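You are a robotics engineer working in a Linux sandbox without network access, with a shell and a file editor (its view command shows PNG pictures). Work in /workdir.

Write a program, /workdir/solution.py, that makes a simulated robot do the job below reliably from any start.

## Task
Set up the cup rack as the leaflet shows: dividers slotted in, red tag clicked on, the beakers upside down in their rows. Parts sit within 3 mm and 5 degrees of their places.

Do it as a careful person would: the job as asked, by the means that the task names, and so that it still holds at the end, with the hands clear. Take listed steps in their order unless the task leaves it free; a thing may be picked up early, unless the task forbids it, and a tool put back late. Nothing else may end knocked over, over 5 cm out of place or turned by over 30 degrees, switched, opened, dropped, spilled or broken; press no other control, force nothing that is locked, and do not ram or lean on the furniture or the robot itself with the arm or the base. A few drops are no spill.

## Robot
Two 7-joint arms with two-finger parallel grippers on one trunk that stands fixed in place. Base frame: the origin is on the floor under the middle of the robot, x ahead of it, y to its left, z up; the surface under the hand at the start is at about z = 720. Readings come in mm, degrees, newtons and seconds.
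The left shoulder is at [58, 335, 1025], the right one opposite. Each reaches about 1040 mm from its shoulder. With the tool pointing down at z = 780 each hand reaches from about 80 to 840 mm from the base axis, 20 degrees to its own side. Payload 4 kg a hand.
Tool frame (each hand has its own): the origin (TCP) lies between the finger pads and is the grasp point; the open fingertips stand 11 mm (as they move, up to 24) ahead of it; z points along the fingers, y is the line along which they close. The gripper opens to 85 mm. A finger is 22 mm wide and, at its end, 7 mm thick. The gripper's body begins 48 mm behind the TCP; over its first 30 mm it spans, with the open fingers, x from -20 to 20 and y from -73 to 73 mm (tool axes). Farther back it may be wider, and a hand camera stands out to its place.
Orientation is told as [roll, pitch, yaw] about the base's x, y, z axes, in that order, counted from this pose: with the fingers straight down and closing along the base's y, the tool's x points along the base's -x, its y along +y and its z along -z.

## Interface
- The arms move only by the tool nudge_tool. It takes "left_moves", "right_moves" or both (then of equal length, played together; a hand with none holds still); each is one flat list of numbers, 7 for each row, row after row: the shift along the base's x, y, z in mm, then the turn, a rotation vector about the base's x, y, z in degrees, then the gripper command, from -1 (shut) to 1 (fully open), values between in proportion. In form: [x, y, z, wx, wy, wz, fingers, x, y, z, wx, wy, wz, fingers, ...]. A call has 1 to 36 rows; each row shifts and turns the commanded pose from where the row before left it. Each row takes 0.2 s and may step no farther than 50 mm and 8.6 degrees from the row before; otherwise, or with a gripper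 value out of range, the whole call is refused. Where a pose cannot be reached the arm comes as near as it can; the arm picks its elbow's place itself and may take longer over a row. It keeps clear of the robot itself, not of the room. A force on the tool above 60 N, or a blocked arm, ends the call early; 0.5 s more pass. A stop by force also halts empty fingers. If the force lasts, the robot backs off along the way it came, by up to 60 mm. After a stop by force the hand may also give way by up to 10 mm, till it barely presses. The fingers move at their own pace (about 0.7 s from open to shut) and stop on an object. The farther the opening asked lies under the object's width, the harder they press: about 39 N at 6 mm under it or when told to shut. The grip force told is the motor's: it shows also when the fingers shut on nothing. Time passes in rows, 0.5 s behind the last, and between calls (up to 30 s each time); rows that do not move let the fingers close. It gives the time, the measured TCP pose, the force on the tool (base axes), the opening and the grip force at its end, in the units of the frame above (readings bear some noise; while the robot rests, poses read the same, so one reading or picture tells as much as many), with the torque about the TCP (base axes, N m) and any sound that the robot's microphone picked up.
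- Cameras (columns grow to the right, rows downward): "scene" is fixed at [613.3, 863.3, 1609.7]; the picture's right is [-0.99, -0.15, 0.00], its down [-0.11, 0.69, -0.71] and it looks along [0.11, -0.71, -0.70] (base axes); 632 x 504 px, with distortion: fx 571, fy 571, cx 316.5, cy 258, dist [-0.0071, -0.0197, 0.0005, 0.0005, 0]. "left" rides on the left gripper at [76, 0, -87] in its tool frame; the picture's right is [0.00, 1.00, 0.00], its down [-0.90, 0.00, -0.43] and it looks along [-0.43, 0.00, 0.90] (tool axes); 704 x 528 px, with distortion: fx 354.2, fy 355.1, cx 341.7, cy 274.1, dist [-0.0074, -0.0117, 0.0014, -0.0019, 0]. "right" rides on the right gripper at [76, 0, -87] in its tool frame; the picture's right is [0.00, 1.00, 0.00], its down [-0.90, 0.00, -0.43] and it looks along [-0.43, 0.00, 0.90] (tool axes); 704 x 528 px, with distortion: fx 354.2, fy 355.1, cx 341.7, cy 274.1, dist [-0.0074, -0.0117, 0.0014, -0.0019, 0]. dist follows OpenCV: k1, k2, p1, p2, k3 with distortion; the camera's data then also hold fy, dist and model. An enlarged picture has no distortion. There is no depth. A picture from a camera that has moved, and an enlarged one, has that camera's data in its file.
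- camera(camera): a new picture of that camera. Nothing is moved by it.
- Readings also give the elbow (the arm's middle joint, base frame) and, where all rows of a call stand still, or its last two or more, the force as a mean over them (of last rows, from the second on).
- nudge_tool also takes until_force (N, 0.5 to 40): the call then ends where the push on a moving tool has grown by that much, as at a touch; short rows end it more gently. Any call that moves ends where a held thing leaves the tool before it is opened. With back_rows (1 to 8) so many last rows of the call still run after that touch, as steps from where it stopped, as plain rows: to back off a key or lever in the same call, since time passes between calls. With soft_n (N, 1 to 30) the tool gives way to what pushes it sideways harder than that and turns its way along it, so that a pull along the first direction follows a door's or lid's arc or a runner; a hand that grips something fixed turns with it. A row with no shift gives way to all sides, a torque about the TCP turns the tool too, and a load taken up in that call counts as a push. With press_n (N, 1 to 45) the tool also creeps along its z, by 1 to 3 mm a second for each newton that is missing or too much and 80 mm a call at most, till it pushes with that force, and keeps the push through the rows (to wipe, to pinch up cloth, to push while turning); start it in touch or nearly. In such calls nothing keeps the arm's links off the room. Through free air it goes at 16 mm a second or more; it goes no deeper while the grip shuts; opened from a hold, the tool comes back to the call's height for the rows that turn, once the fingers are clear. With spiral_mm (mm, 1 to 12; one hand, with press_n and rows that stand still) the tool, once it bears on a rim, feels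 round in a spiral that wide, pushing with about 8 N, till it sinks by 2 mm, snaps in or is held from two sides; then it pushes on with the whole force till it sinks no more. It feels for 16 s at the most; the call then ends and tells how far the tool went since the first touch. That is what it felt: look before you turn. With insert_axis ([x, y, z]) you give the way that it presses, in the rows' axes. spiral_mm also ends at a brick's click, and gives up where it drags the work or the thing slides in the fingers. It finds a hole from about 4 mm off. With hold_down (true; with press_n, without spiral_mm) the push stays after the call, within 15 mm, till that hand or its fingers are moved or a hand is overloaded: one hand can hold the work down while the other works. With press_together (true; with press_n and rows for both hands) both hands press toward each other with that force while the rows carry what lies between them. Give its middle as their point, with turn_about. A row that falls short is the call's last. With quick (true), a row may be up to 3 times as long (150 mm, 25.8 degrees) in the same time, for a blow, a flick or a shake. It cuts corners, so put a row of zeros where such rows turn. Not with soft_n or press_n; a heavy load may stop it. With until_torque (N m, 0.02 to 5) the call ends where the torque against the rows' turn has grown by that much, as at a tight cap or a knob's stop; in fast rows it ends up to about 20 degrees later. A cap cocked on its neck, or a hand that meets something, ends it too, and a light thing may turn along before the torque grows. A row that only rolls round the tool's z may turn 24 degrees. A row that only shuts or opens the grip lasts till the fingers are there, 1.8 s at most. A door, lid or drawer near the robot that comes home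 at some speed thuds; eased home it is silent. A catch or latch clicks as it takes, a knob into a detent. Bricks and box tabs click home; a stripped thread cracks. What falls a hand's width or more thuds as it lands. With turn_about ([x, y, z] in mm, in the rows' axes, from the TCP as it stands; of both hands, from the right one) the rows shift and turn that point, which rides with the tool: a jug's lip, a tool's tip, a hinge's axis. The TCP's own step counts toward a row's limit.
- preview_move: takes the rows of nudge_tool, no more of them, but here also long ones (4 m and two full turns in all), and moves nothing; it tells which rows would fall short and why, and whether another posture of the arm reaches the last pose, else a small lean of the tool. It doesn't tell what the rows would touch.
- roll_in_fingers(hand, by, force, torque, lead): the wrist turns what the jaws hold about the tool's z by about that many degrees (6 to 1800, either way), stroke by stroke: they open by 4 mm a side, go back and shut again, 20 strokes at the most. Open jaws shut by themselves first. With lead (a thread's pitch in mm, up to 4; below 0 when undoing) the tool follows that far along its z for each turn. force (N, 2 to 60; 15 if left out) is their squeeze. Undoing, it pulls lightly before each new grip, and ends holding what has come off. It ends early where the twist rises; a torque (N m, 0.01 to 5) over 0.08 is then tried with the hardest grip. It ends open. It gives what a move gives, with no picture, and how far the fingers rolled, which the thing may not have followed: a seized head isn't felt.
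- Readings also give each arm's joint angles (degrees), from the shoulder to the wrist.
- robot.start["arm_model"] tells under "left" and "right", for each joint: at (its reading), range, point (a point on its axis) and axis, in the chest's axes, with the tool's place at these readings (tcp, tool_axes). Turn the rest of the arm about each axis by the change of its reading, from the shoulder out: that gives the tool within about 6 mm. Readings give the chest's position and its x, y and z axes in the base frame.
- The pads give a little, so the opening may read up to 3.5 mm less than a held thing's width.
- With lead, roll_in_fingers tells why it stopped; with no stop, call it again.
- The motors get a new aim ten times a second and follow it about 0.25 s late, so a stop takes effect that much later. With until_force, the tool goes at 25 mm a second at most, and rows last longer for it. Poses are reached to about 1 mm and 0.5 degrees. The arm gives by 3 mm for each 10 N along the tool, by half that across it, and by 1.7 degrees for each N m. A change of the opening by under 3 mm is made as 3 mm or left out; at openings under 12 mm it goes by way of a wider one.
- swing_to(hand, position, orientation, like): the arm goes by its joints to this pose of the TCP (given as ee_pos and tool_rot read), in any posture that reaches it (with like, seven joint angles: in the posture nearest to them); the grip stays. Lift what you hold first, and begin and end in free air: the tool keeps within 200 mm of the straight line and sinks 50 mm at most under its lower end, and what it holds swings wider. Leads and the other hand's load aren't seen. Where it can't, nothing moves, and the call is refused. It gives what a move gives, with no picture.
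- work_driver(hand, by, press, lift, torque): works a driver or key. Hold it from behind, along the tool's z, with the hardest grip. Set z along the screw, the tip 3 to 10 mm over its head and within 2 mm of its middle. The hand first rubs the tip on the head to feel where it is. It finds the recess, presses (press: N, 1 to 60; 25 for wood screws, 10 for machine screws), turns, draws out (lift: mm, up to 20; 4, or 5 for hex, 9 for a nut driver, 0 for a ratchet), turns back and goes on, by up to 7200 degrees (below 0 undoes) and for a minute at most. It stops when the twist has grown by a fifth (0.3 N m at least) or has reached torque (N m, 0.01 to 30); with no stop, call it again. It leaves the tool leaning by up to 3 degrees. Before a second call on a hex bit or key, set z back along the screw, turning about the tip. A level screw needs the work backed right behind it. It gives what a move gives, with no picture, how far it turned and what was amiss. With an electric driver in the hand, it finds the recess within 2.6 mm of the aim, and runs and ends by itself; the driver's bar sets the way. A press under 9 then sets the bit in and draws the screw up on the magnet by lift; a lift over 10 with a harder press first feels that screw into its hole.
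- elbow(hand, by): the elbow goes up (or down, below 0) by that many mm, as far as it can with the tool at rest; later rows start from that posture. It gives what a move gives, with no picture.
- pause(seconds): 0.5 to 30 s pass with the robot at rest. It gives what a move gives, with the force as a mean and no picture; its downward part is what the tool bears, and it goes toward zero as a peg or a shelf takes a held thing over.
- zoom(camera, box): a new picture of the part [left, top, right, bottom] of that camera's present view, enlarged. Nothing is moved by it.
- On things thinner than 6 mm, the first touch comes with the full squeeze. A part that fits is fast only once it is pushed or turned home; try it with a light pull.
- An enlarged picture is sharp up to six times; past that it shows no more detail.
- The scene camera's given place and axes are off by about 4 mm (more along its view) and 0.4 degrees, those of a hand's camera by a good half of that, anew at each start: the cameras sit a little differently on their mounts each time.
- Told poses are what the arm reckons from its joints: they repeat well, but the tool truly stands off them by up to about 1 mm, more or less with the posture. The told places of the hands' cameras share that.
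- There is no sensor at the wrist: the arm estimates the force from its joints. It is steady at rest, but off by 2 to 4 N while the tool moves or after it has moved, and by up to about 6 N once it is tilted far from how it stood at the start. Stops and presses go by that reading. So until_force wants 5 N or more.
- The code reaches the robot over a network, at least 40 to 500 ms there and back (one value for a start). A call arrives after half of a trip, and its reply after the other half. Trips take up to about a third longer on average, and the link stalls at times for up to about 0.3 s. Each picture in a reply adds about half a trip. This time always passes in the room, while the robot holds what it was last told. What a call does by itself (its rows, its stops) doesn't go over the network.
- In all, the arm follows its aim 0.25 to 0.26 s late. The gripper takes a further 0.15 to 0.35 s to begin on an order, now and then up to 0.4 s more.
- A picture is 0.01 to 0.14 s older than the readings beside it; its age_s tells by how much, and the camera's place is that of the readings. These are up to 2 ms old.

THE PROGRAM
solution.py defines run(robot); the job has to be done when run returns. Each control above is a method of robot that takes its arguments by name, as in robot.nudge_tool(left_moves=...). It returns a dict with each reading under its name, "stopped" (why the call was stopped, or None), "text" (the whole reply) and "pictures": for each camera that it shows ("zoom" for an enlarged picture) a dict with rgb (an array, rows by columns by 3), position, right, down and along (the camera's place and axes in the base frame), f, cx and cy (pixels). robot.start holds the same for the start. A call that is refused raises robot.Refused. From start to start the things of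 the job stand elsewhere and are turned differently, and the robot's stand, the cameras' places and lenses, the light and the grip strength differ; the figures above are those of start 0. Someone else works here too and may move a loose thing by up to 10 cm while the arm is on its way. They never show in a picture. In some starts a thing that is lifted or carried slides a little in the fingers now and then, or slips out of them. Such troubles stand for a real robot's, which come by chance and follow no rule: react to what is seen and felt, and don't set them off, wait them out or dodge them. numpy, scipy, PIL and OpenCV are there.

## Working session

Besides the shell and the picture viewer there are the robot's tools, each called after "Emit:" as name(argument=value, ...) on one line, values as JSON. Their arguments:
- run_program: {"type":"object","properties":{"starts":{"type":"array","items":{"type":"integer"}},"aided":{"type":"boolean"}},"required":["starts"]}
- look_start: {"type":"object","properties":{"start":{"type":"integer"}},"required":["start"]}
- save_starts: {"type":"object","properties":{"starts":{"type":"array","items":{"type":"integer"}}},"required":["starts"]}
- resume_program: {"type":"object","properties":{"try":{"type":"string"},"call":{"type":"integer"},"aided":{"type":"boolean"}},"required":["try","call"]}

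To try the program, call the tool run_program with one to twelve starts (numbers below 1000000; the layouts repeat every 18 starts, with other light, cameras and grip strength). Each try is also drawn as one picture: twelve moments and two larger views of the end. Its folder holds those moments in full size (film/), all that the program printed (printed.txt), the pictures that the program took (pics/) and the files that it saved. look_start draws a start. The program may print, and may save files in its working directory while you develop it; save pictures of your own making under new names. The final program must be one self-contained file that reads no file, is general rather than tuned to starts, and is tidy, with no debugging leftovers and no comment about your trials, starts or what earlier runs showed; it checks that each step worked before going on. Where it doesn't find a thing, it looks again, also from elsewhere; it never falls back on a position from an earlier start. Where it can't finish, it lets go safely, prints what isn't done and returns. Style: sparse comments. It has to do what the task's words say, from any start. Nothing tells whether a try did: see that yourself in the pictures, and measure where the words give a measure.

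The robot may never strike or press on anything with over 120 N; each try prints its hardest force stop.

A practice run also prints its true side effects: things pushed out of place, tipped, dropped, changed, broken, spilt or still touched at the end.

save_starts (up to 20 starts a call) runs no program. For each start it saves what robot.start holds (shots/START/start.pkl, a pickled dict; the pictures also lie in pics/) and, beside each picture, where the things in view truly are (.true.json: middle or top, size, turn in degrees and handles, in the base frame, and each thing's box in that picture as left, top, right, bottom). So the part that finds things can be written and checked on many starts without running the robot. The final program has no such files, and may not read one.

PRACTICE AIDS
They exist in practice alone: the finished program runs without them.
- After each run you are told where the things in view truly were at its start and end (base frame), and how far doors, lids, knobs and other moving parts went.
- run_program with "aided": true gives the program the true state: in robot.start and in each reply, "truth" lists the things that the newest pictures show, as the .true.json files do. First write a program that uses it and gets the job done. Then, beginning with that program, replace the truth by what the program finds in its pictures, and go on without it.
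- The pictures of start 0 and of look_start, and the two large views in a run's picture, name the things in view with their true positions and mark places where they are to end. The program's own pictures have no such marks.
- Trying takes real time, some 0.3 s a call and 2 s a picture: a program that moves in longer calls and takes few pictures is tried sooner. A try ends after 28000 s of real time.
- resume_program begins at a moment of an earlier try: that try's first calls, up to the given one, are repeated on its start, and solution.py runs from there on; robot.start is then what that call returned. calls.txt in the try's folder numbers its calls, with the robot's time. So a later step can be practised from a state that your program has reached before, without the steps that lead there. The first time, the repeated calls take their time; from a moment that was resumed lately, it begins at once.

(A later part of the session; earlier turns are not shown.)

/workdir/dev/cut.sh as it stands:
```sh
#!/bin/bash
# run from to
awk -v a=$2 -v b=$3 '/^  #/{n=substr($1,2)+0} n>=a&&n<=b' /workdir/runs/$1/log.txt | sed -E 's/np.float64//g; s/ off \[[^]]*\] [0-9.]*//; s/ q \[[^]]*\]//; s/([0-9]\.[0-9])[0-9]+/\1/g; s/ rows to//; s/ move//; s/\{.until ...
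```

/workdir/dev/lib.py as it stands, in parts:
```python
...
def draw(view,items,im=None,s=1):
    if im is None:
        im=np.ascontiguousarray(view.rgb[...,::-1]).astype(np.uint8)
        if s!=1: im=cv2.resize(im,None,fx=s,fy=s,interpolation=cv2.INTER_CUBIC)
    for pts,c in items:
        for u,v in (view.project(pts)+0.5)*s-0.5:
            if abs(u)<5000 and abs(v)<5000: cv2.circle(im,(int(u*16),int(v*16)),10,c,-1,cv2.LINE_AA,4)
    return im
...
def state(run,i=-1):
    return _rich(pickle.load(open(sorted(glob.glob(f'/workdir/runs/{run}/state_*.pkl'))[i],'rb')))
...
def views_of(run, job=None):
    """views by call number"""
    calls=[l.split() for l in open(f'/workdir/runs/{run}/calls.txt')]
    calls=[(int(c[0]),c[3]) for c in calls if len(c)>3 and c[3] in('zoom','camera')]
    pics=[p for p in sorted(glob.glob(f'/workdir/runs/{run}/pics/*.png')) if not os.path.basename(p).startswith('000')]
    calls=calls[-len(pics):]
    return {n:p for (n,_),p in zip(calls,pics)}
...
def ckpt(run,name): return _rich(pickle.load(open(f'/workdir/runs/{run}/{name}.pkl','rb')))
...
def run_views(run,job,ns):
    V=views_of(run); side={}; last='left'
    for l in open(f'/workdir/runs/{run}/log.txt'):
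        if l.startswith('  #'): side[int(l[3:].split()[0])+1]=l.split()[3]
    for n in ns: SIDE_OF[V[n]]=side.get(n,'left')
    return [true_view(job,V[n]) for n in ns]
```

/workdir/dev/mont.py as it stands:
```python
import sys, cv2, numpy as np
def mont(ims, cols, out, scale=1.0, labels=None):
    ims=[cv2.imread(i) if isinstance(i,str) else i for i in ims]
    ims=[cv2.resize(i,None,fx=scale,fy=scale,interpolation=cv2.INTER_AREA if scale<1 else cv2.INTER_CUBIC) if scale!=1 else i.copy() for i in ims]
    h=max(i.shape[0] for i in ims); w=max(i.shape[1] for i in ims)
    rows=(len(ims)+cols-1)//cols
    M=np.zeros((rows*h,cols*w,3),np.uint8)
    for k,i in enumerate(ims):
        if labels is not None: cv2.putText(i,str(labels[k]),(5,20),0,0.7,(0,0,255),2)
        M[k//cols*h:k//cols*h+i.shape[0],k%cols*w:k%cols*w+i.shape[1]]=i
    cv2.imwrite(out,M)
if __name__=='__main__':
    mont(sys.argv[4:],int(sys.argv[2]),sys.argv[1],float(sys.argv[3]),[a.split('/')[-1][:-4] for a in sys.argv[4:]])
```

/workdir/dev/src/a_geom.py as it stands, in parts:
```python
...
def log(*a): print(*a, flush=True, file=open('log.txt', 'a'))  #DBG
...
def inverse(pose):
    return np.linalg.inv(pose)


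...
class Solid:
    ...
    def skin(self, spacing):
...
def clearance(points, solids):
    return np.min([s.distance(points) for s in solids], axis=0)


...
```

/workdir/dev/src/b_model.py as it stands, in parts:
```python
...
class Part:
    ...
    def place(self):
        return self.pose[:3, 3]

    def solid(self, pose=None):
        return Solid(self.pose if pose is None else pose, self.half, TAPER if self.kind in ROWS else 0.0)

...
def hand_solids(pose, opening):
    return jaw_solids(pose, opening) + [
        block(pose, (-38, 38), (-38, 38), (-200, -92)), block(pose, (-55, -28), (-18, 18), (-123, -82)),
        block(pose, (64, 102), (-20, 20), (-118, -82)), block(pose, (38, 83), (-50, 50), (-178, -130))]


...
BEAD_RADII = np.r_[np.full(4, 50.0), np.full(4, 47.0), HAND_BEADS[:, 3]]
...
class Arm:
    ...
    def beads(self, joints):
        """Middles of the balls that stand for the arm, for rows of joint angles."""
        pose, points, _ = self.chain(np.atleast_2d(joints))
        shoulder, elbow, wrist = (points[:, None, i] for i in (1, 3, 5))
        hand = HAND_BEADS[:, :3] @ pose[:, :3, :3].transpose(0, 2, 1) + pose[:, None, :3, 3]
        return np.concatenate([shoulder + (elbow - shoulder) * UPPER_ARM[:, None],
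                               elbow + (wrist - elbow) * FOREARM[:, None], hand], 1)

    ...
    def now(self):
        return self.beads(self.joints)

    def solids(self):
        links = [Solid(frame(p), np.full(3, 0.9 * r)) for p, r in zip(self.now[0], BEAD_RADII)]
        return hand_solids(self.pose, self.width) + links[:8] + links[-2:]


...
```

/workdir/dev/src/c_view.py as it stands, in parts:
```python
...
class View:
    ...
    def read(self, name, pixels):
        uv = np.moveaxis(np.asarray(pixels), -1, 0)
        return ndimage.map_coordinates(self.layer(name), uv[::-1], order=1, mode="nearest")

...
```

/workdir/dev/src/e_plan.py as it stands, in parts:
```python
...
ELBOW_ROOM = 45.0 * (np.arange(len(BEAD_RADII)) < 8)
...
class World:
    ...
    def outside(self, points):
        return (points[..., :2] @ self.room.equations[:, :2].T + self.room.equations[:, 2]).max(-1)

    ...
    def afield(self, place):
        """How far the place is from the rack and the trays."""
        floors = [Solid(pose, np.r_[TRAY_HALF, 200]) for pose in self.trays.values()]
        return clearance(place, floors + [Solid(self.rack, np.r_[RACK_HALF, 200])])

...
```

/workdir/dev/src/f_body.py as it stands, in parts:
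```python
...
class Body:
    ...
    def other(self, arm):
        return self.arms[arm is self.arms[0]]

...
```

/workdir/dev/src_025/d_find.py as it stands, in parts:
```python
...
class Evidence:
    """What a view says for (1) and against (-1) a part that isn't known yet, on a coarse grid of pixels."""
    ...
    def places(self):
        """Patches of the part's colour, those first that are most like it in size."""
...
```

View /workdir/runs/028_start41/film.png

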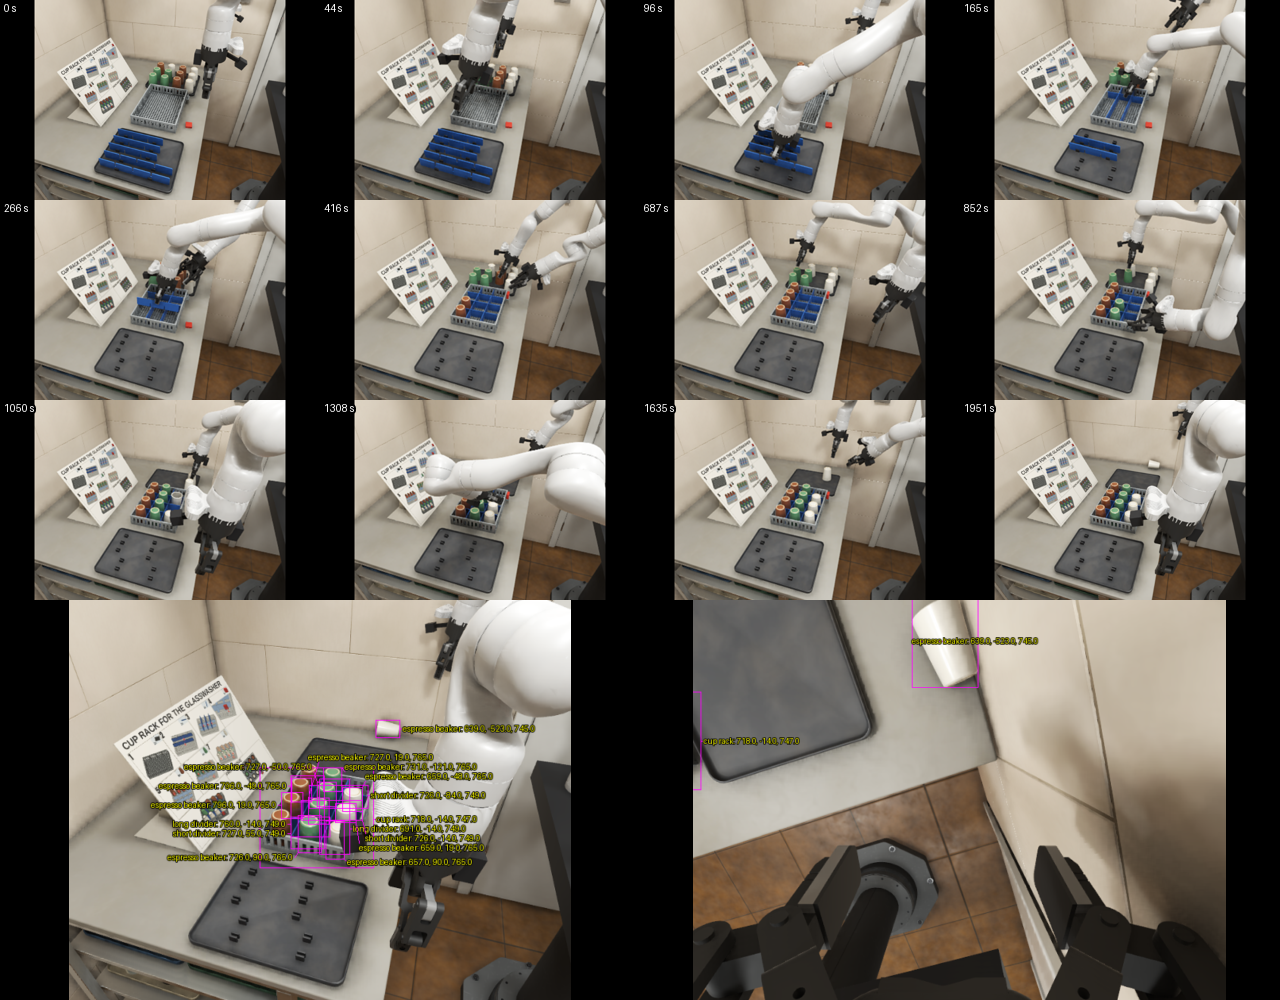

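```bash
cd /workdir && cat > dev/arr.sh <<'E'
#!/bin/bash
# lines before each "did not arrive (out of reach)" or other given trouble
for r in "${@:2}"; do echo "== $r"; grep -B${1} -E "^(TROUBLE|  hand over failed).*(out of reach|limit|force on)" /workdir/runs/$r/log.txt | grep -vE "^(  rack|  side view|--|CHECK)" | sed -E 's/([0-9]\.[0-9])[0-9]+/\1/g; s/ rows to//; s/ move//; s/ q \[[^]]*\]//; s/: the force on the tool changed.*//; s/ +/ /g; s/, /,/g; s/\[ /[/g; s/TROUBLE.*/!/' | cut -c1-150; done
E
chmod +x dev/arr.sh; dev/arr.sh 2 028_start44 028_start45 028_start46 | head -50; dev/cut.sh 028_start41 495 530 150 | grep -vE "^ (rack|side view)|^CHECK" | tail -26
```

```text
== 028_start44
 #70 205.9 left 11 [743.4 -60. 817.8] off [-2.3 -0.6 0.4] 0.2 w 42.0 F [1.2 1.9 1.4] {'until_force': 25} 
 #71 208.2 left 8 [741.8 -59.1 973.6] off [-2.1 2.4 -5.1] 2.0 w 42.0 F [4.2 2.8 -8.4] 
!
== 028_start45
 #38 81.0 left 11 [694.4 -58.2 821. ] off [1.7 0.9 0.7] 0.1 w 42.0 F [0.1 0.7 -0.4] {'until_force': 25} 
 #39 83.2 left 8 [695.1 -57.2 977.2] off [0.7 1.6 -13.5] 2.3 w 42.0 F [3. -1.9 -10.9] 
!
 study white [579.8,-587.4,876.1] ypr [-16.7,-5.6,-160.4] votes [2.4] [69.7] eye [550.5 -529.9 992.3]
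 #644 1390.0 right 7 [572.1 -588.6 895.7] off [0.8 8.6 0.8] 0.8 w 84.4 F [-6.5 14.6 2.5] 
!
 study white [582.8,-589.0,875.2] ypr [-38.7,-3.7,-177.2] votes [2.2] [62.] eye [552.4 -529.2 992.3]
 #651 1406.0 right 3 [561.9 -597.2 877.1] off [1. 11.8 0.9] 0.9 w 84.7 F [-6.9 18. 3. ] 
!
 study white [576.1,-587.7,875.7] ypr [-13.5,2.9,-167.3] votes [2.3] [66.7] eye [553.3 -528.8 991.3]
 #658 1423.8 right 7 [568.4 -588.6 895.1] off [0.9 8.6 0.2] 0.6 w 84.4 F [-6.5 13.7 0.5] 
!
 study white [578.3,-587.4,872.3] ypr [146.1,10.2,175.9] votes [2.1] [60.6] eye [551.8 -528. 991.6]
 #665 1441.2 right 7 [572.1 -589.4 894.9] off [0.1 9.6 0.4] 0.7 w 84.4 F [-5.5 15.3 1.7] 
!
 study white [574.0,-587.0,875.6] ypr [49.6,1.8,-170.6] votes [2.4] [68.2] eye [553.4 -528.7 990.7]
 #672 1459.0 right 7 [566.1 -587.8 894.7] off [0.8 7.7 0.3] 0.7 w 84.4 F [-3.1 12.3 1.6] 
!
 study white [588.9,-591.0,874.2] ypr [-40.3,-5.9,-147.9] votes [1.4] [39.4] eye [551. -529.7 991.5]
 #679 1475.0 right 3 [568.3 -600. 879.3] off [-0.4 14.8 -1. ] 0.9 w 84.4 F [-7.9 21.5 1.7] 
!
== 028_start46
 notches 4.7 -1.5
 #46 133.2 left 3 [762.5 -28.4 829.2] off [-1.7 2.7 4.1] 4.0 w 2.7 F [0.7 2.5 -3. ] 
!
 #505 1070.6 right 3 [652.6 17.2 829.9] w 57.1 F [-1. 0.9 -0.2] 
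 #506 1071.6 right 1 [652.6 17.2 847.4] w 57.1 F [0.4 0.9 1. ] 
seated white beaker 2 [1.0,0.7,0.3] ypr [-0.0,-0.0,-0.0] share 0.9
 #508 1076.2 right 6 [615.4 -216.7 846.9] w 57.1 F [-1.2 1.9 0.6] 
take white right cost 2.5 [619.7,-215.5,759.1] ypr [0.0,-0.0,0.0] -> [619.6,-215.6,761.1] ypr [0.0,-0.0,0.0] share 1.0 hold [-4.3,-1.1,37.3] ypr [15.0
 #510 1077.5 right 1 [615.3 -216.8 828.5] w 57.1 F [-0.9 0.9 1.2] 
 #511 1079.5 right 6 [615.3 -216.8 798.5] w 57.1 F [-0.2 2.4 1.6] uf8 
 #512 1081.5 right 1 [615.3 -216.8 798.5] w 44.7 F [-0.8 1.8 1.4] 
 gripped at 1081.5
 #513 1082.9 right 3 [615.3 -216.8 813.5] w 44.7 F [-0.5 0.1 -0.6] uf25 
 #514 1085.8 right 11 [652.1 -51.6 870.3] w 44.7 F [-2.2 -0.8 1.6] 
 held [9.6,3.6,-5.2] ypr [0.0,0.0,0.0] share 1.0 views 1
 #516 1089.4 right 2 [645.2 -57.9 858.1] w 44.7 F [-0.9 0.2 0. ] 
 #517 1090.9 right 10 [645.2 -57.9 812.1] w 44.7 F [-1.5 -1. 2.5] uf8 stopped in row 4 (right hand)
 #518 1092.0 right 2 [644.7 -60.2 870.3] w 44.7 F [-1. 0.7 1.1] 
 #519 1097.5 left 17 [581.3 114. 857.4] w 85.3 F [0.9 -0.4 0.6] 
 lean ['36:0.8','31:0.7','14:0.7','14:0.6','7:0.6','3:0.6','16:0.4','17:0.4','23:0.3']
 #522 1108.7 right 7 [643.8 -58.7 890.4] w 44.7 F [-1.4 0.2 2.3] 
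 lean ['22:0.8','22:0.8','22:0.8','13:0.5','3:0.5','8:0.4','12:0.4','20:0.3','28:0.3']
 #525 1117.0 right 12 [642.9 -59.8 882.2] w 44.7 F [-2.2 -0.4 2.3] 
 lean ['15:0.3','7:0.6','4:0.6','0:0.8','0:0.9','11:0.5','11:0.6','20:0.5','30:0.3']
 held [-0.3,0.4,-0.1] ypr [0.0,-0.0,0.0] share 0.9 views 1
 #528 1123.5 right 3 [643.3 -59.9 849.1] w 44.7 F [-8.3 -3.5 35.2] 
TROUBLE white beaker 3: the right hand did not arrive (out of reach)
 #529 1128.3 right 18 [688.2 -352.1 910.9] w 44.7 F [-1. -0.2 -0.1] 
 #530 1133.4 right 22 [688.2 -352.1 804.5] w 44.7 F [-2.3 2.3 4.6] uf6 
```

```bash
cd /workdir && dev/cut.sh 028_start41 435 470 130 | grep -vE "^ (rack|side view)|^CHECK|^ #" | head -24; grep -hE "^  #(38|39) " runs/028_start45/log.txt | cut -c1-190; grep -hE "^  #(44|45|46) " runs/028_start46/log.txt | cut -c1-190; cat > /tmp/t.py <<'E'
exec(open('/workdir/dev/lib.py').read())
run='028_start41'; job=ckpt(run,[os.path.basename(p)[:-4] for p in sorted(glob.glob(f'/workdir/runs/{run}/trouble_4*.pkl'))][0]); job.load=None
V=views_of(run); ns=[n for n in V if 437<n<450][:2]; print(ns)
fs=[]
for n,v in zip(ns,run_views(run,job,ns)):
    e=Evidence(v,'white',job.world); P=e.places(); print([(p.round().tolist(),round(float(job.world.afield(p)))) for p in P])
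    im=draw(v,[]); m=cv2.resize((e.say.T*127+127).astype(np.uint8),im.shape[1::-1],interpolation=cv2.INTER_NEAREST)
    cv2.imwrite(f'/tmp/a{n}.png',im); cv2.imwrite(f'/tmp/b{n}.png',cv2.cvtColor(m,cv2.COLOR_GRAY2BGR)); fs+=[f'/tmp/a{n}.png',f'/tmp/b{n}.png']
os.system('python3 /workdir/dev/mont.py /tmp/m.png 2 0.7 '+' '.join(fs))
E
python3 /tmp/t.py
```

```text
DROP white beaker 1 2.1 [703.0,-105.2,852.1] ypr [25.5,0.4,-0.2]
TROUBLE white beaker 1: artificial drop
noted [('white',617,-364,760),('white',619,-289,759),('white',621,-215,759)]
noted [('white',619,-287,763),('white',620,-216,759)]
 study white [725.6,19.1,764.6] ypr [64.4,-4.8,0.2] votes [0.2] [7.7] eye [694.4 -20.4 992. ]
 study white [808.4,-38.6,852.0] ypr [2.4,55.0,-83.6] votes [0.1] [4.] eye [618. 211.4 982.4]
 study white [807.5,16.8,842.7] ypr [141.8,5.0,-177.9] votes [0.7] [21.] eye [694.3 51.8 992.1]
 study white [725.4,19.7,763.0] ypr [26.7,-1.8,1.8] votes [0.1] [4.4] eye [806.8 -66.2 988.9]
 study white [649.0,-68.7,830.7] ypr [-55.0,6.7,23.3] votes [0.4] [12.5] eye [696.7 -138.3 992.4]
 study white [647.6,-50.3,810.9] ypr [71.1,-1.3,-19.0] votes [0.2] [7.8] eye [574.5 -23.3 984.3]
 [647.4,-52.2,816.9] ypr [74.4,-13.9,150.3] ['0.5 1.2','0.4 -0.7']
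 study white [726.5,-49.2,763.0] ypr [-55.2,-0.3,0.6] votes [0.1] [4.4] eye [738.1 102.8 983.4]
take white right cost 4.3 [617.1,-363.5,759.8] ypr [0.0,-0.0,0.0] -> [616.3,-362.9,761.5] ypr [0.0,-0.0,0.0] share 1.0 hold [-4.5,
 gripped at 1001.0
 held [0.4,1.7,0.7] ypr [-0.0,-0.0,-0.0] share 1.0 views 1
  #38 81.0 move left 11 rows to [694.4 -58.2 821. ] off [1.7 0.9 0.7] 0.12 w 42.0 F [ 0.1  0.7 -0.4] q [  30.   59.   16.   62.  -50.   49. -102.] {'until_force': 25}  
  #39 83.2 move left 8 rows to [695.1 -57.2 977.2] off [  0.7   1.6 -13.5] 2.30 w 42.0 F [  3.   -1.9 -10.9] q [  32.   52.   24.   49.  -43.   68. -116.]   
  #46 133.2 move left 3 rows to [762.5 -28.4 829.2] off [-1.7  2.7  4.1] 4.00 w 2.7 F [ 0.7  2.5 -3. ] q [ 16.  84. -21.   2.  -8.  86.  72.]   
[442, 444]
[([724.0, 29.0, 735.0], -98), ([723.0, 101.0, 735.0], -26)]
[([726.0, -88.0, 735.0], -70), ([721.0, -11.0, 735.0], -103), ([720.0, 68.0, 735.0], -59)]
```

View /tmp/m.png

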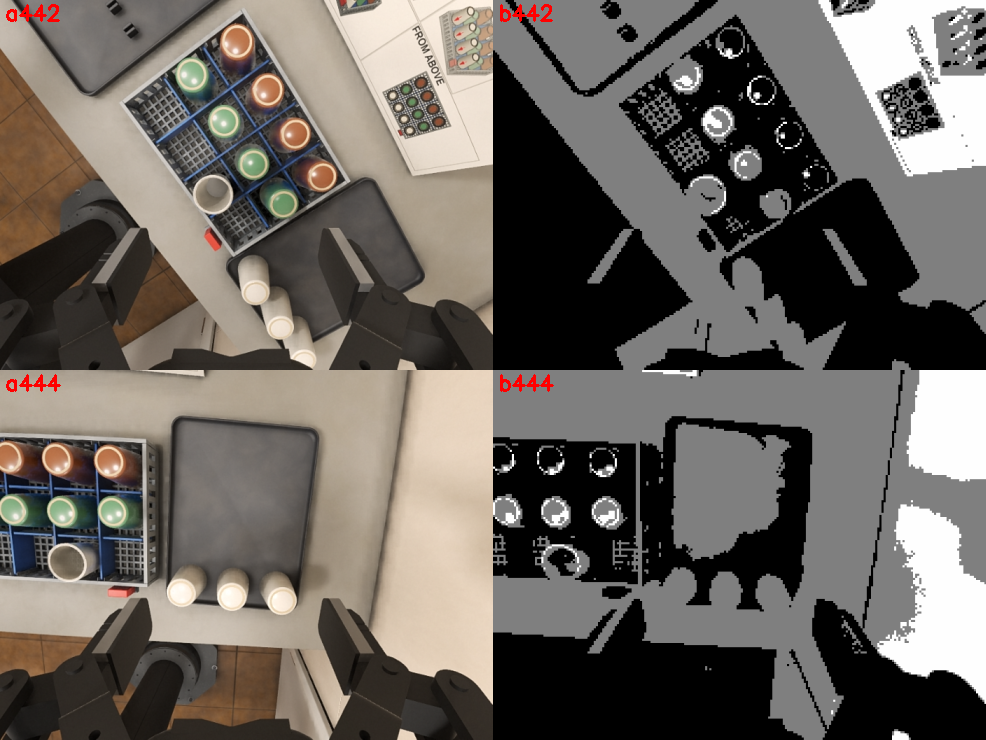

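```bash
cd /workdir && cat > /tmp/t.py <<'E'
exec(open('/workdir/dev/lib.py').read())
for run,n in (('028_start45',651),('028_start45',679),('028_start41',739)):
    job=ckpt(run,f'trouble_{n}'); a=job.arms[1]; first=state(run,0)
    pts=np.vstack([s.skin(5) for s in hand_solids(a.pose,a.width)])
    print(run,'hand min y',pts[:,1].min().round(),'beads min y',(a.now[0,:,1]-BEAD_RADII).round(),'last row',min(p.place[1] for p in first.world.loose).round(),'stray',(first.world.outside(a.now[0])+BEAD_RADII).max().round())
for run,n in (('028_start45',39),('028_start44',71)):
    job=ckpt(run,f'trouble_{n:03d}'); l=job.load; a=job.arms[l['arm']]; o=job.other(a)
    pose=a.pose@inverse(l['hold']['pose']); print(run,'divider to other arm',clearance(l['part'].solid(pose).skin(5),o.solids()).min().round(), o.pose[:3,3])
E
python3 /tmp/t.py
cat > /tmp/t2.py <<'E'
exec(open('/workdir/dev/lib.py').read())
for d in sorted(glob.glob('/workdir/runs/019_*')+glob.glob('/workdir/runs/02[02]_*')):
    run=d.split('/')[-1]; job=state(run); w=job.world; m=[-99,-99]
    for l in open(d+'/log.txt'):
        if l.startswith('  #') and 'q [' in l:
            a=job.arms['right' in l[:30]]; q=[float(x) for x in re.search(r'q \[(.*?)\]',l).group(1).split()]
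            s=w.outside(a.beads(np.array(q))[0])+BEAD_RADII+ELBOW_ROOM
            m=[max(m[0],s[:8].max()),max(m[1],s[8:].max())]
    print(run[4:],np.round(m),end='; ')
E
python3 /tmp/t2.py
```

```text
028_start45 hand min y -653.0 beads min y [-392. -396. -400. -403. -445. -491. -536. -582. -612. -649. -577. -618. -631. -640. -595. -597. -589.] last row -483.0 stray 64.0
028_start45 hand min y -653.0 beads min y [-392. -397. -401. -405. -447. -492. -538. -583. -612. -649. -578. -619. -631. -641. -596. -598. -590.] last row -483.0 stray 63.0
028_start41 hand min y -557.0 beads min y [-378. -373. -369. -365. -400. -438. -477. -515. -513. -560. -480. -532. -504. -532. -483. -518. -516.] last row -369.0 stray 71.0
028_start45 divider to other arm -3.0 [ 741.1 -198.8  923.3]
028_start44 divider to other arm 12.0 [ 788.9 -193.1  912.8]
start10 [53. -5.]; start11 [100.  44.]; start13 [14.  3.]; start15 [ 44. -24.]; start2 [26.  2.]; start4 [ 52. -39.]; start6 [22. 13.]; start7 [ 99. -31.]; start12 [11. -5.]; start13 [ 11. -24.]; start14 [ -0. -32.]; start15 [-25. -42.]; start16 [ 40. -30.]; start17 [149.   1.]; start18 [  5. -21.]; start19 [61. 29.]; start22 [ 17. -28.]; start25 [144. -30.]; start8 [23.  2.]; start9 [ 12. -13.]; start20 [ 7. -5.]; start21 [  4. -11.]; start27 [16. -4.]; start31 [ 6. -8.]; start32 [ 11. -37.]; start33 [ 23. -18.]; 
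```

```bash
cd /workdir && wc -l dev/src/*.py && cat dev/src/a_geom.py dev/src/b_model.py
```

```text
   137 dev/src/a_geom.py
   263 dev/src/b_model.py
   186 dev/src/c_view.py
   342 dev/src/d_find.py
   212 dev/src/e_plan.py
   155 dev/src/f_body.py
   193 dev/src/g_survey.py
   258 dev/src/h_grasp.py
   524 dev/src/i_job.py
  2270 total
"""Sets up the cup rack as its leaflet shows: dividers, red tag, then the beakers row by row.

Poses are 4x4 matrices in the base frame; lengths are in mm and angles in degrees.
"""
import functools
import itertools
from dataclasses import dataclass, replace

import cv2
import numpy as np
from scipy import ndimage
from scipy.spatial import ConvexHull
from scipy.spatial.transform import Rotation

TABLE = 720.0
SIDES = ("left", "right")
X, Y, Z = np.eye(3)
np.set_printoptions(suppress=True, precision=1, linewidth=250)  #DBG
def log(*a): print(*a, flush=True, file=open('log.txt', 'a'))  #DBG
def keep(body, view): view.n = body.calls; return view  #DBG
def sounds(reply): return " ".join(l for l in reply["text"].splitlines() if "sound" in l.lower() or "heard" in l.lower())  #DBG
def show(p): return f"{p[:3, 3].round(2).tolist()} ypr {Rotation.from_matrix(p[:3, :3]).as_euler('ZYX', degrees=True).round(2).tolist()}"  #DBG


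# ---------------------------------------------------------------- geometry

def frame(place=(0, 0, 0), turn=(0, 0, 0)):
    pose = np.eye(4)
    pose[:3, :3] = cv2.Rodrigues(np.radians(np.asarray(turn, float)))[0]
    pose[:3, 3] = place
    return pose


def apply(pose, points):
    return np.asarray(points, float) @ pose[:3, :3].T + pose[:3, 3]


def local(pose, points):
    return (np.asarray(points, float) - pose[:3, 3]) @ pose[:3, :3]


def inverse(pose):
    return np.linalg.inv(pose)


def raised(pose, height):
    return frame(height * Z) @ pose


def placed_at(pose, place):
    return frame(np.asarray(place) - pose[:3, 3]) @ pose


def pivoted(pose, point, turn):
    return frame(point, turn) @ frame(-np.asarray(point)) @ pose


def unit(v):
    return v / np.maximum(np.linalg.norm(v, axis=-1, keepdims=True), 1e-9)


def heading(v):
    return np.degrees(np.arctan2(v[1], v[0]))


def step_between(a, b):
    """Shift and rotation vector, in the base axes, that lead from pose a to pose b."""
    turn = Rotation.from_matrix(b[..., :3, :3] @ np.swapaxes(a[..., :3, :3], -1, -2))
    return b[..., :3, 3] - a[..., :3, 3], turn.as_rotvec(degrees=True)


def apart(a, b):
    return tuple(np.linalg.norm(v) for v in step_between(a, b))


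def close_to(place, others, within):
    """Whether, seen from above, the place is that close to one of the others."""
    return any(np.linalg.norm((place - other)[:2]) < within for other in others)


def grid(*ranges):
    return np.stack(np.meshgrid(*ranges, indexing="ij"), -1).reshape(-1, len(ranges))


@dataclass(eq=False)
class Solid:
    """A box, or with a taper the cone inside it."""
    pose: np.ndarray
    half: np.ndarray
    taper: float = 0.0

    def distance(self, points):
        p = local(self.pose, points)
        if self.taper:
            radius = self.half[0] - self.taper * np.clip(p[..., 2] + self.half[2], 0, 2 * self.half[2])
            d = np.stack([np.hypot(p[..., 0], p[..., 1]) - radius, abs(p[..., 2]) - self.half[2]], -1)
        else:
            d = abs(p) - self.half
        return np.linalg.norm(np.maximum(d, 0), axis=-1) + np.minimum(d.max(-1), 0)

    def entry(self, eye, rays, margin=0.0):
        """How far along each ray it begins, a cone counted as a cylinder; infinite where it is missed."""
        start, half, way = local(self.pose, eye), self.half + margin, rays @ self.pose[:3, :3] + 1e-9
        a, b = (-half - start) / way, (half - start) / way
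        enter, leave = np.minimum(a, b).max(-1), np.maximum(a, b).min(-1)
        if self.taper:
            speed = (way[..., :2] ** 2).sum(-1)
            nearest = -(way[..., :2] @ start[:2]) / speed
            chord = np.sqrt(np.maximum(nearest ** 2 + (half[0] ** 2 - start[:2] @ start[:2]) / speed, 0))
            enter, leave = np.maximum(enter, nearest - chord), np.minimum(leave, nearest + chord)
        return np.where((enter < leave) & (leave > 0), enter, np.inf)

    def skin(self, spacing):
        p = grid(*[np.linspace(-h, h, int(np.ceil(2 * h / spacing)) + 1) for h in self.half])
        p = p[(abs(p) > self.half - 1e-6).any(1)]
        if self.taper:
            radius = self.half[0] - self.taper * (p[:, 2:] + self.half[2])
            p[:, :2] *= np.minimum(1, radius / np.maximum(np.hypot(p[:, :1], p[:, 1:2]), 1e-6))
        return apply(self.pose, p)


def block(pose, xs, ys, zs):
    ends = np.array([xs, ys, zs], float)
    return Solid(pose @ frame(ends.mean(1)), abs(ends[:, 1] - ends[:, 0]) / 2)


def clearance(points, solids):
    return np.min([s.distance(points) for s in solids], axis=0)


def depths(eye, rays, solids, margin=0.0):
    return functools.reduce(np.minimum, (s.entry(eye, rays, margin) for s in solids), np.full(len(rays), np.inf))


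def hidden(eye, points, solids, margin=0.0):
    return depths(eye, points - eye, solids, margin) < 0.995


# ---------------------------------------------------------------- the things

# The rack's frame lies under its middle: x along the rows, y from the tag's side to the back.
RACK_HALF, RACK_WALL, RACK_FLOOR, RACK_RIM = np.array([142.5, 108.0]), 6.0, 8.0, 54.0
MESH = (RACK_HALF - RACK_WALL) / [12, 9]
PITCH = 69.0
TONGUE = np.array([100.0, -117.0])
LEDGE, LEDGE_TOP, TONGUE_TOP = np.array([100.0, -116.5]), 34.0, 49.0
TRAY_HALF, TRAY_FLOOR, TRAY_RIM = np.array([147.5, 112.5]), 6.0, 17.0
RING = (15.5, 18.7)
ROWS = ("brown", "green", "white")
DIVIDERS = ("long", "short")
# A part's frame lies in its middle, with z up as it sits in the rack.
HALF = {"long": (135.5, 1.5, 21), "short": (101, 1.5, 21), "tag": (15, 6, 15), **dict.fromkeys(ROWS, (28, 28, 37))}
TAPER = 0.085
FLIP = np.diag([1.0, -1.0, -1.0, 1.0])
NOTCHES = {"long": grid((-PITCH, 0, PITCH), [0], [12]), "short": grid((-PITCH / 2, PITCH / 2), [0], [-12])}


def ring(count):
    angle = np.linspace(0, 2 * np.pi, count, endpoint=False)
    return np.c_[np.cos(angle), np.sin(angle), 0 * angle]


@functools.cache
def corners(kind):
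    half = np.array(HALF[kind], float)
    if kind in ROWS:
        return np.vstack([ring(24) * (half[0] - TAPER * (z + half[2])) + z * Z for z in (-half[2], half[2] - 1)])
    signs = grid((-1, 1), (-1, 1), (-1, 1))
    if kind in DIVIDERS:
        return np.vstack([signs * (half - 3 * axis) for axis in (X, Z)])
    rounding = np.where(signs[:, 2:] > 0, 0.9, 0.4)
    return np.vstack([signs * (half - rounding * (1 - axis)) for axis in (X, Y, Z)])


@functools.cache
def surface(kind, count):
    """Points spread evenly over a part, and their normals."""
    hull = ConvexHull(corners(kind))
    a, b, c = hull.points[hull.simplices].transpose(1, 0, 2)
    areas = np.cumsum(np.linalg.norm(np.cross(b - a, c - a), axis=1))
    k = np.searchsorted(areas, (np.arange(count) + 0.5) / count * areas[-1])
    u, v = np.sort(np.arange(count)[:, None] * [0.7549, 0.5698] % 1).T[..., None]
    return u * a[k] + (v - u) * b[k] + (1 - v) * c[k], hull.equations[k, :3]


@dataclass(eq=False)
class Part:
    """A stray is a part that doesn't stand or lie as it did at first."""
    kind: str
    pose: np.ndarray
    stray: bool = False

    @property
    def half(self):
        return np.array(HALF[self.kind], float)

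    @property
    def place(self):
        return self.pose[:3, 3]

    def solid(self, pose=None):
        return Solid(self.pose if pose is None else pose, self.half, TAPER if self.kind in ROWS else 0.0)

    def freedom(self, play):
        """Shifts along and turns about its axes that move its ends by about `play`."""
        return np.r_[np.full(3, play), np.degrees(play / np.sqrt((self.half ** 2).sum() - self.half ** 2))]

    def outskirts(self, pose=None):
        return apply(self.pose if pose is None else pose, corners(self.kind))


@dataclass(eq=False)
class Seat:
    """Where a part belongs, in the rack's frame."""
    name: str
    kind: str
    pose: np.ndarray
    filled: bool = False


def seats():
    level = RACK_FLOOR + 21
    for name, row in (("back", 0.5), ("front", -0.5)):
        yield Seat(f"{name} long divider", "long", frame((0, row * PITCH, level)))
    for name, column in (("right", 1), ("middle", 0), ("left", -1)):
        yield Seat(f"{name} short divider", "short", frame((column * PITCH, 0, level), 90 * Z))
    yield Seat("red tag", "tag", frame((*TONGUE, LEDGE_TOP + 15)))
    for row, colour in enumerate(ROWS):
        for column in range(4):
            place = ((column - 1.5) * PITCH, (1 - row) * PITCH, RACK_FLOOR + 37)
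            yield Seat(f"{colour} beaker {column + 1}", colour, frame(place))


def rim_solids(pose, half, wall, height):
    (a, b), (c, d) = half, half - wall
    spans = [((-a, a), (k * d, k * b)) for k in (-1, 1)] + [((k * c, k * a), (-b, b)) for k in (-1, 1)]
    return [block(pose, xs, ys, (0, height)) for xs, ys in spans]


def rack_solids(pose):
    return rim_solids(pose, RACK_HALF, RACK_WALL, RACK_RIM) + [
        block(pose, *(LEDGE[:, None] + [[-18, 18], [-8.5, 8.5]]), (LEDGE_TOP - 4, LEDGE_TOP)),
        block(pose, *(TONGUE[:, None] + [[-11, 11], [-2, 2]]), (LEDGE_TOP, TONGUE_TOP)),
        block(pose, (-RACK_HALF[0], RACK_HALF[0]), (-RACK_HALF[1], RACK_HALF[1]), (0, RACK_FLOOR))]


def tray_solids(pose):
    return rim_solids(pose, TRAY_HALF, 4.0, TRAY_RIM) + [Solid(raised(pose, 3), np.r_[TRAY_HALF, 3])]


def clip_solids(divider):
    return [block(divider, (x - 8, x + 8), (-5.5, 5.5), (-21, -7)) for x in (-65, 65)]


# ---------------------------------------------------------------- the robot's shape and kinematics

CAMERA = np.array([76.0, 0.0, -87.0])
CAMERA_LEAN = 25.5
WRIST = 309.5
FULL_OPENING = 85.0
TOOL_DOWN = np.diag([-1.0, 1.0, -1.0])


def tool_pose(place, towards, tilt):
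    """The tool with its camera on the side `towards` and its fingers leaning that way by `tilt`."""
    return frame(place, towards * Z) @ frame(turn=-tilt * Y) @ frame(turn=180 * X)


def fingertip(opening):
    return float(np.interp(opening, [25, 40, 55, 70, 85], [24.5, 23, 20.5, 16.5, 11]))


def jaw_solids(pose, opening):
    w, tip = opening / 2, fingertip(opening)
    solids = [block(pose, (-20, 20), (-40, 40), (-92, -48))]
    for k in (-1, 1):
        solids += [block(pose, (-11, 11), (k * w, k * (w + 7)), (tip - 38, tip)),
                   block(pose, (-11, 11), (k * (w + 7), k * (w + 13)), (tip - 40, tip - 6)),
                   block(pose, (-15, 15), (k * w, k * (w + 32)), (tip - 60, tip - 42)),
                   block(pose, (-19, 19), (k * w / 2, k * (64 + w / 4)), (-92, tip - 60))]
    return solids


def hand_solids(pose, opening):
    return jaw_solids(pose, opening) + [
        block(pose, (-38, 38), (-38, 38), (-200, -92)), block(pose, (-55, -28), (-18, 18), (-123, -82)),
        block(pose, (64, 102), (-20, 20), (-118, -82)), block(pose, (38, 83), (-50, 50), (-178, -130))]


HAND_BEADS = np.array([[0, 0, 0, 26], [0, 40, -55, 36], [0, -40, -55, 36], [0, 0, -120, 52], [82, 0, -100, 27],
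                       [58, 25, -155, 33], [58, -25, -155, 33], [0, 0, -185, 42], [0, 0, -245, 44]], float)
UPPER_ARM, FOREARM = np.array([0.35, 0.6, 0.8, 1.0]), np.array([0.25, 0.5, 0.75, 1.0])
BEAD_RADII = np.r_[np.full(4, 50.0), np.full(4, 47.0), HAND_BEADS[:, 3]]
TRUNK = [block(np.eye(4), (-80, 30), (-50, 50), (0, 1700)), block(np.eye(4), (-80, 80), (-90, 90), (1400, 1600)),
         block(np.eye(4), (-100, 180), (-470, 470), (0, 745))]


class Arm:
    """One arm's kinematics, for many postures at once, and its latest readings."""

    def __init__(self, side, start):
        model, chest = start["arm_model"][side], np.array(start["chest position"], float)
        self.side = side
        self.zero, self.limits = np.array(model["at"], float), np.array(model["range"], float)
        self.pivots, self.axes = np.array(model["point"]) + chest, unit(np.array(model["axis"], float))
        self.tool = frame(np.array(model["tcp"]) + chest)
        self.tool[:3, :3] = Rotation.from_matrix(np.array(model["tool_axes"]).T).as_matrix()
        self.shoulder = self.pivots[1]
        self.lens, self.camera_error, self.camera_errors = None, np.zeros(3), []
        self.hanging = 0.0
        self.read(start)
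        self.aim, self.opening = self.pose, self.width

    def read(self, reply):
        if f"{self.side}_ee_pos" in reply:
            self.pose = frame(reply[f"{self.side}_ee_pos"])
            self.pose[:3, :3] = Rotation.from_euler("xyz", reply[f"{self.side}_tool_rot"], degrees=True).as_matrix() @ TOOL_DOWN
            self.joints = np.array(reply[f"{self.side}_joint angles"], float)
            self.width = reply[f"{self.side}_gripper_width"]
            self.force = np.array(reply[f"{self.side}_ft_force"], float)

    def chain(self, joints):
        """Tool poses, joint points and joint axes for rows of joint angles."""
        angle = np.radians(joints - self.zero)[..., None, None]
        turn, shift = np.tile(np.eye(3), (len(joints), 1, 1)), np.zeros((len(joints), 3))
        points, axes = [], []
        for i, (pivot, axis) in enumerate(zip(self.pivots, self.axes)):
            points.append(turn @ pivot + shift)
            axes.append(turn @ axis)
            cross = np.cross(np.eye(3), axis)
            turn = turn @ (np.eye(3) + np.sin(angle[:, i]) * cross + (1 - np.cos(angle[:, i])) * cross @ cross)
            shift = points[-1] - turn @ pivot
        pose = np.tile(np.eye(4), (len(joints), 1, 1))
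        pose[:, :3, :3], pose[:, :3, 3] = turn @ self.tool[:3, :3], turn @ self.tool[:3, 3] + shift
        return pose, np.stack(points, 1), np.stack(axes, 1)

    def solve(self, joints, goals, rounds):
        """Least joint motion towards the goals, as the arm itself moves; gives the joints and what is left."""
        for _ in range(rounds):
            pose, points, axes = self.chain(joints)
            shift, turn = step_between(pose, goals)
            miss = np.c_[shift, 300 * np.radians(turn)]
            jacobian = np.concatenate([np.cross(axes, pose[:, None, :3, 3] - points), 300 * axes], 2)
            normal = jacobian.transpose(0, 2, 1) @ jacobian + 100 * np.eye(6)
            move = np.degrees(jacobian @ np.linalg.solve(normal, miss[..., None]))[..., 0]
            joints = joints + move / np.maximum(1, abs(move).max(1, keepdims=True) / 20)
        return joints, np.linalg.norm(miss, axis=1)

    def trace(self, joints, paths):
        """Joint angles along straight runs between the poses of each path, and whether it stays in reach."""
        track, reached = [joints], np.ones(len(joints), bool)
        for k in range(paths.shape[1] - 1):
            shift, turn = step_between(paths[:, k], paths[:, k + 1])
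            count = int(max(np.linalg.norm(shift, axis=1).max() / 35, np.linalg.norm(turn, axis=1).max() / 10)) + 1
            for t in np.arange(1, count + 1) / count:
                goals = paths[:, k].copy()
                goals[:, :3, 3] += t * shift
                goals[:, :3, :3] = Rotation.from_rotvec(t * turn, degrees=True).as_matrix() @ goals[:, :3, :3]
                joints, miss = self.solve(joints, goals, 3)
                reached &= miss < 3
                track.append(joints)
        return np.stack(track, 1), reached

    def postures(self, goals):
        """Several postures for each goal: (goals, postures, joints) and which of them reach it."""
        seeds = np.array([[0, 40, swivel, 70, roll, bend, 0] for swivel in (-60, -25, 0, 25, 60)
                          for roll, bend in ((0, 45), (90, 45), (-90, 45), (0, -30))], float)
        joints, goals = np.tile(seeds, (len(goals), 1)), np.repeat(goals, len(seeds), 0)
        _, points, _ = self.chain(joints)
        wanted = goals[:, :3, 3] - WRIST * goals[:, :3, 2] - self.shoulder
        joints[:, 0] = (heading(wanted.T) - heading((points[:, 5] - self.shoulder).T)) * self.axes[0, 2]
        joints, miss = self.solve(joints, goals, 25)
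        return ((joints + 180) % 360 - 180).reshape(-1, len(seeds), 7), miss.reshape(-1, len(seeds)) < 1

    def slack(self, joints):
        """Degrees to the nearest end of a joint's range."""
        return np.minimum(joints - self.limits[:, 0], self.limits[:, 1] - joints).min(-1)

    def beads(self, joints):
        """Middles of the balls that stand for the arm, for rows of joint angles."""
        pose, points, _ = self.chain(np.atleast_2d(joints))
        shoulder, elbow, wrist = (points[:, None, i] for i in (1, 3, 5))
        hand = HAND_BEADS[:, :3] @ pose[:, :3, :3].transpose(0, 2, 1) + pose[:, None, :3, 3]
        return np.concatenate([shoulder + (elbow - shoulder) * UPPER_ARM[:, None],
                               elbow + (wrist - elbow) * FOREARM[:, None], hand], 1)

    @property
    def now(self):
        return self.beads(self.joints)

    def solids(self):
        links = [Solid(frame(p), np.full(3, 0.9 * r)) for p, r in zip(self.now[0], BEAD_RADII)]
        return hand_solids(self.pose, self.width) + links[:8] + links[-2:]


def bead_gaps(a, b):
    """Gaps between each ball of one track and the nearest ball of another."""
    d = np.linalg.norm(a[:, :, None] - b.reshape(-1, 3), axis=-1) - np.tile(BEAD_RADII, len(b))
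    return d.min(-1) - BEAD_RADII
```

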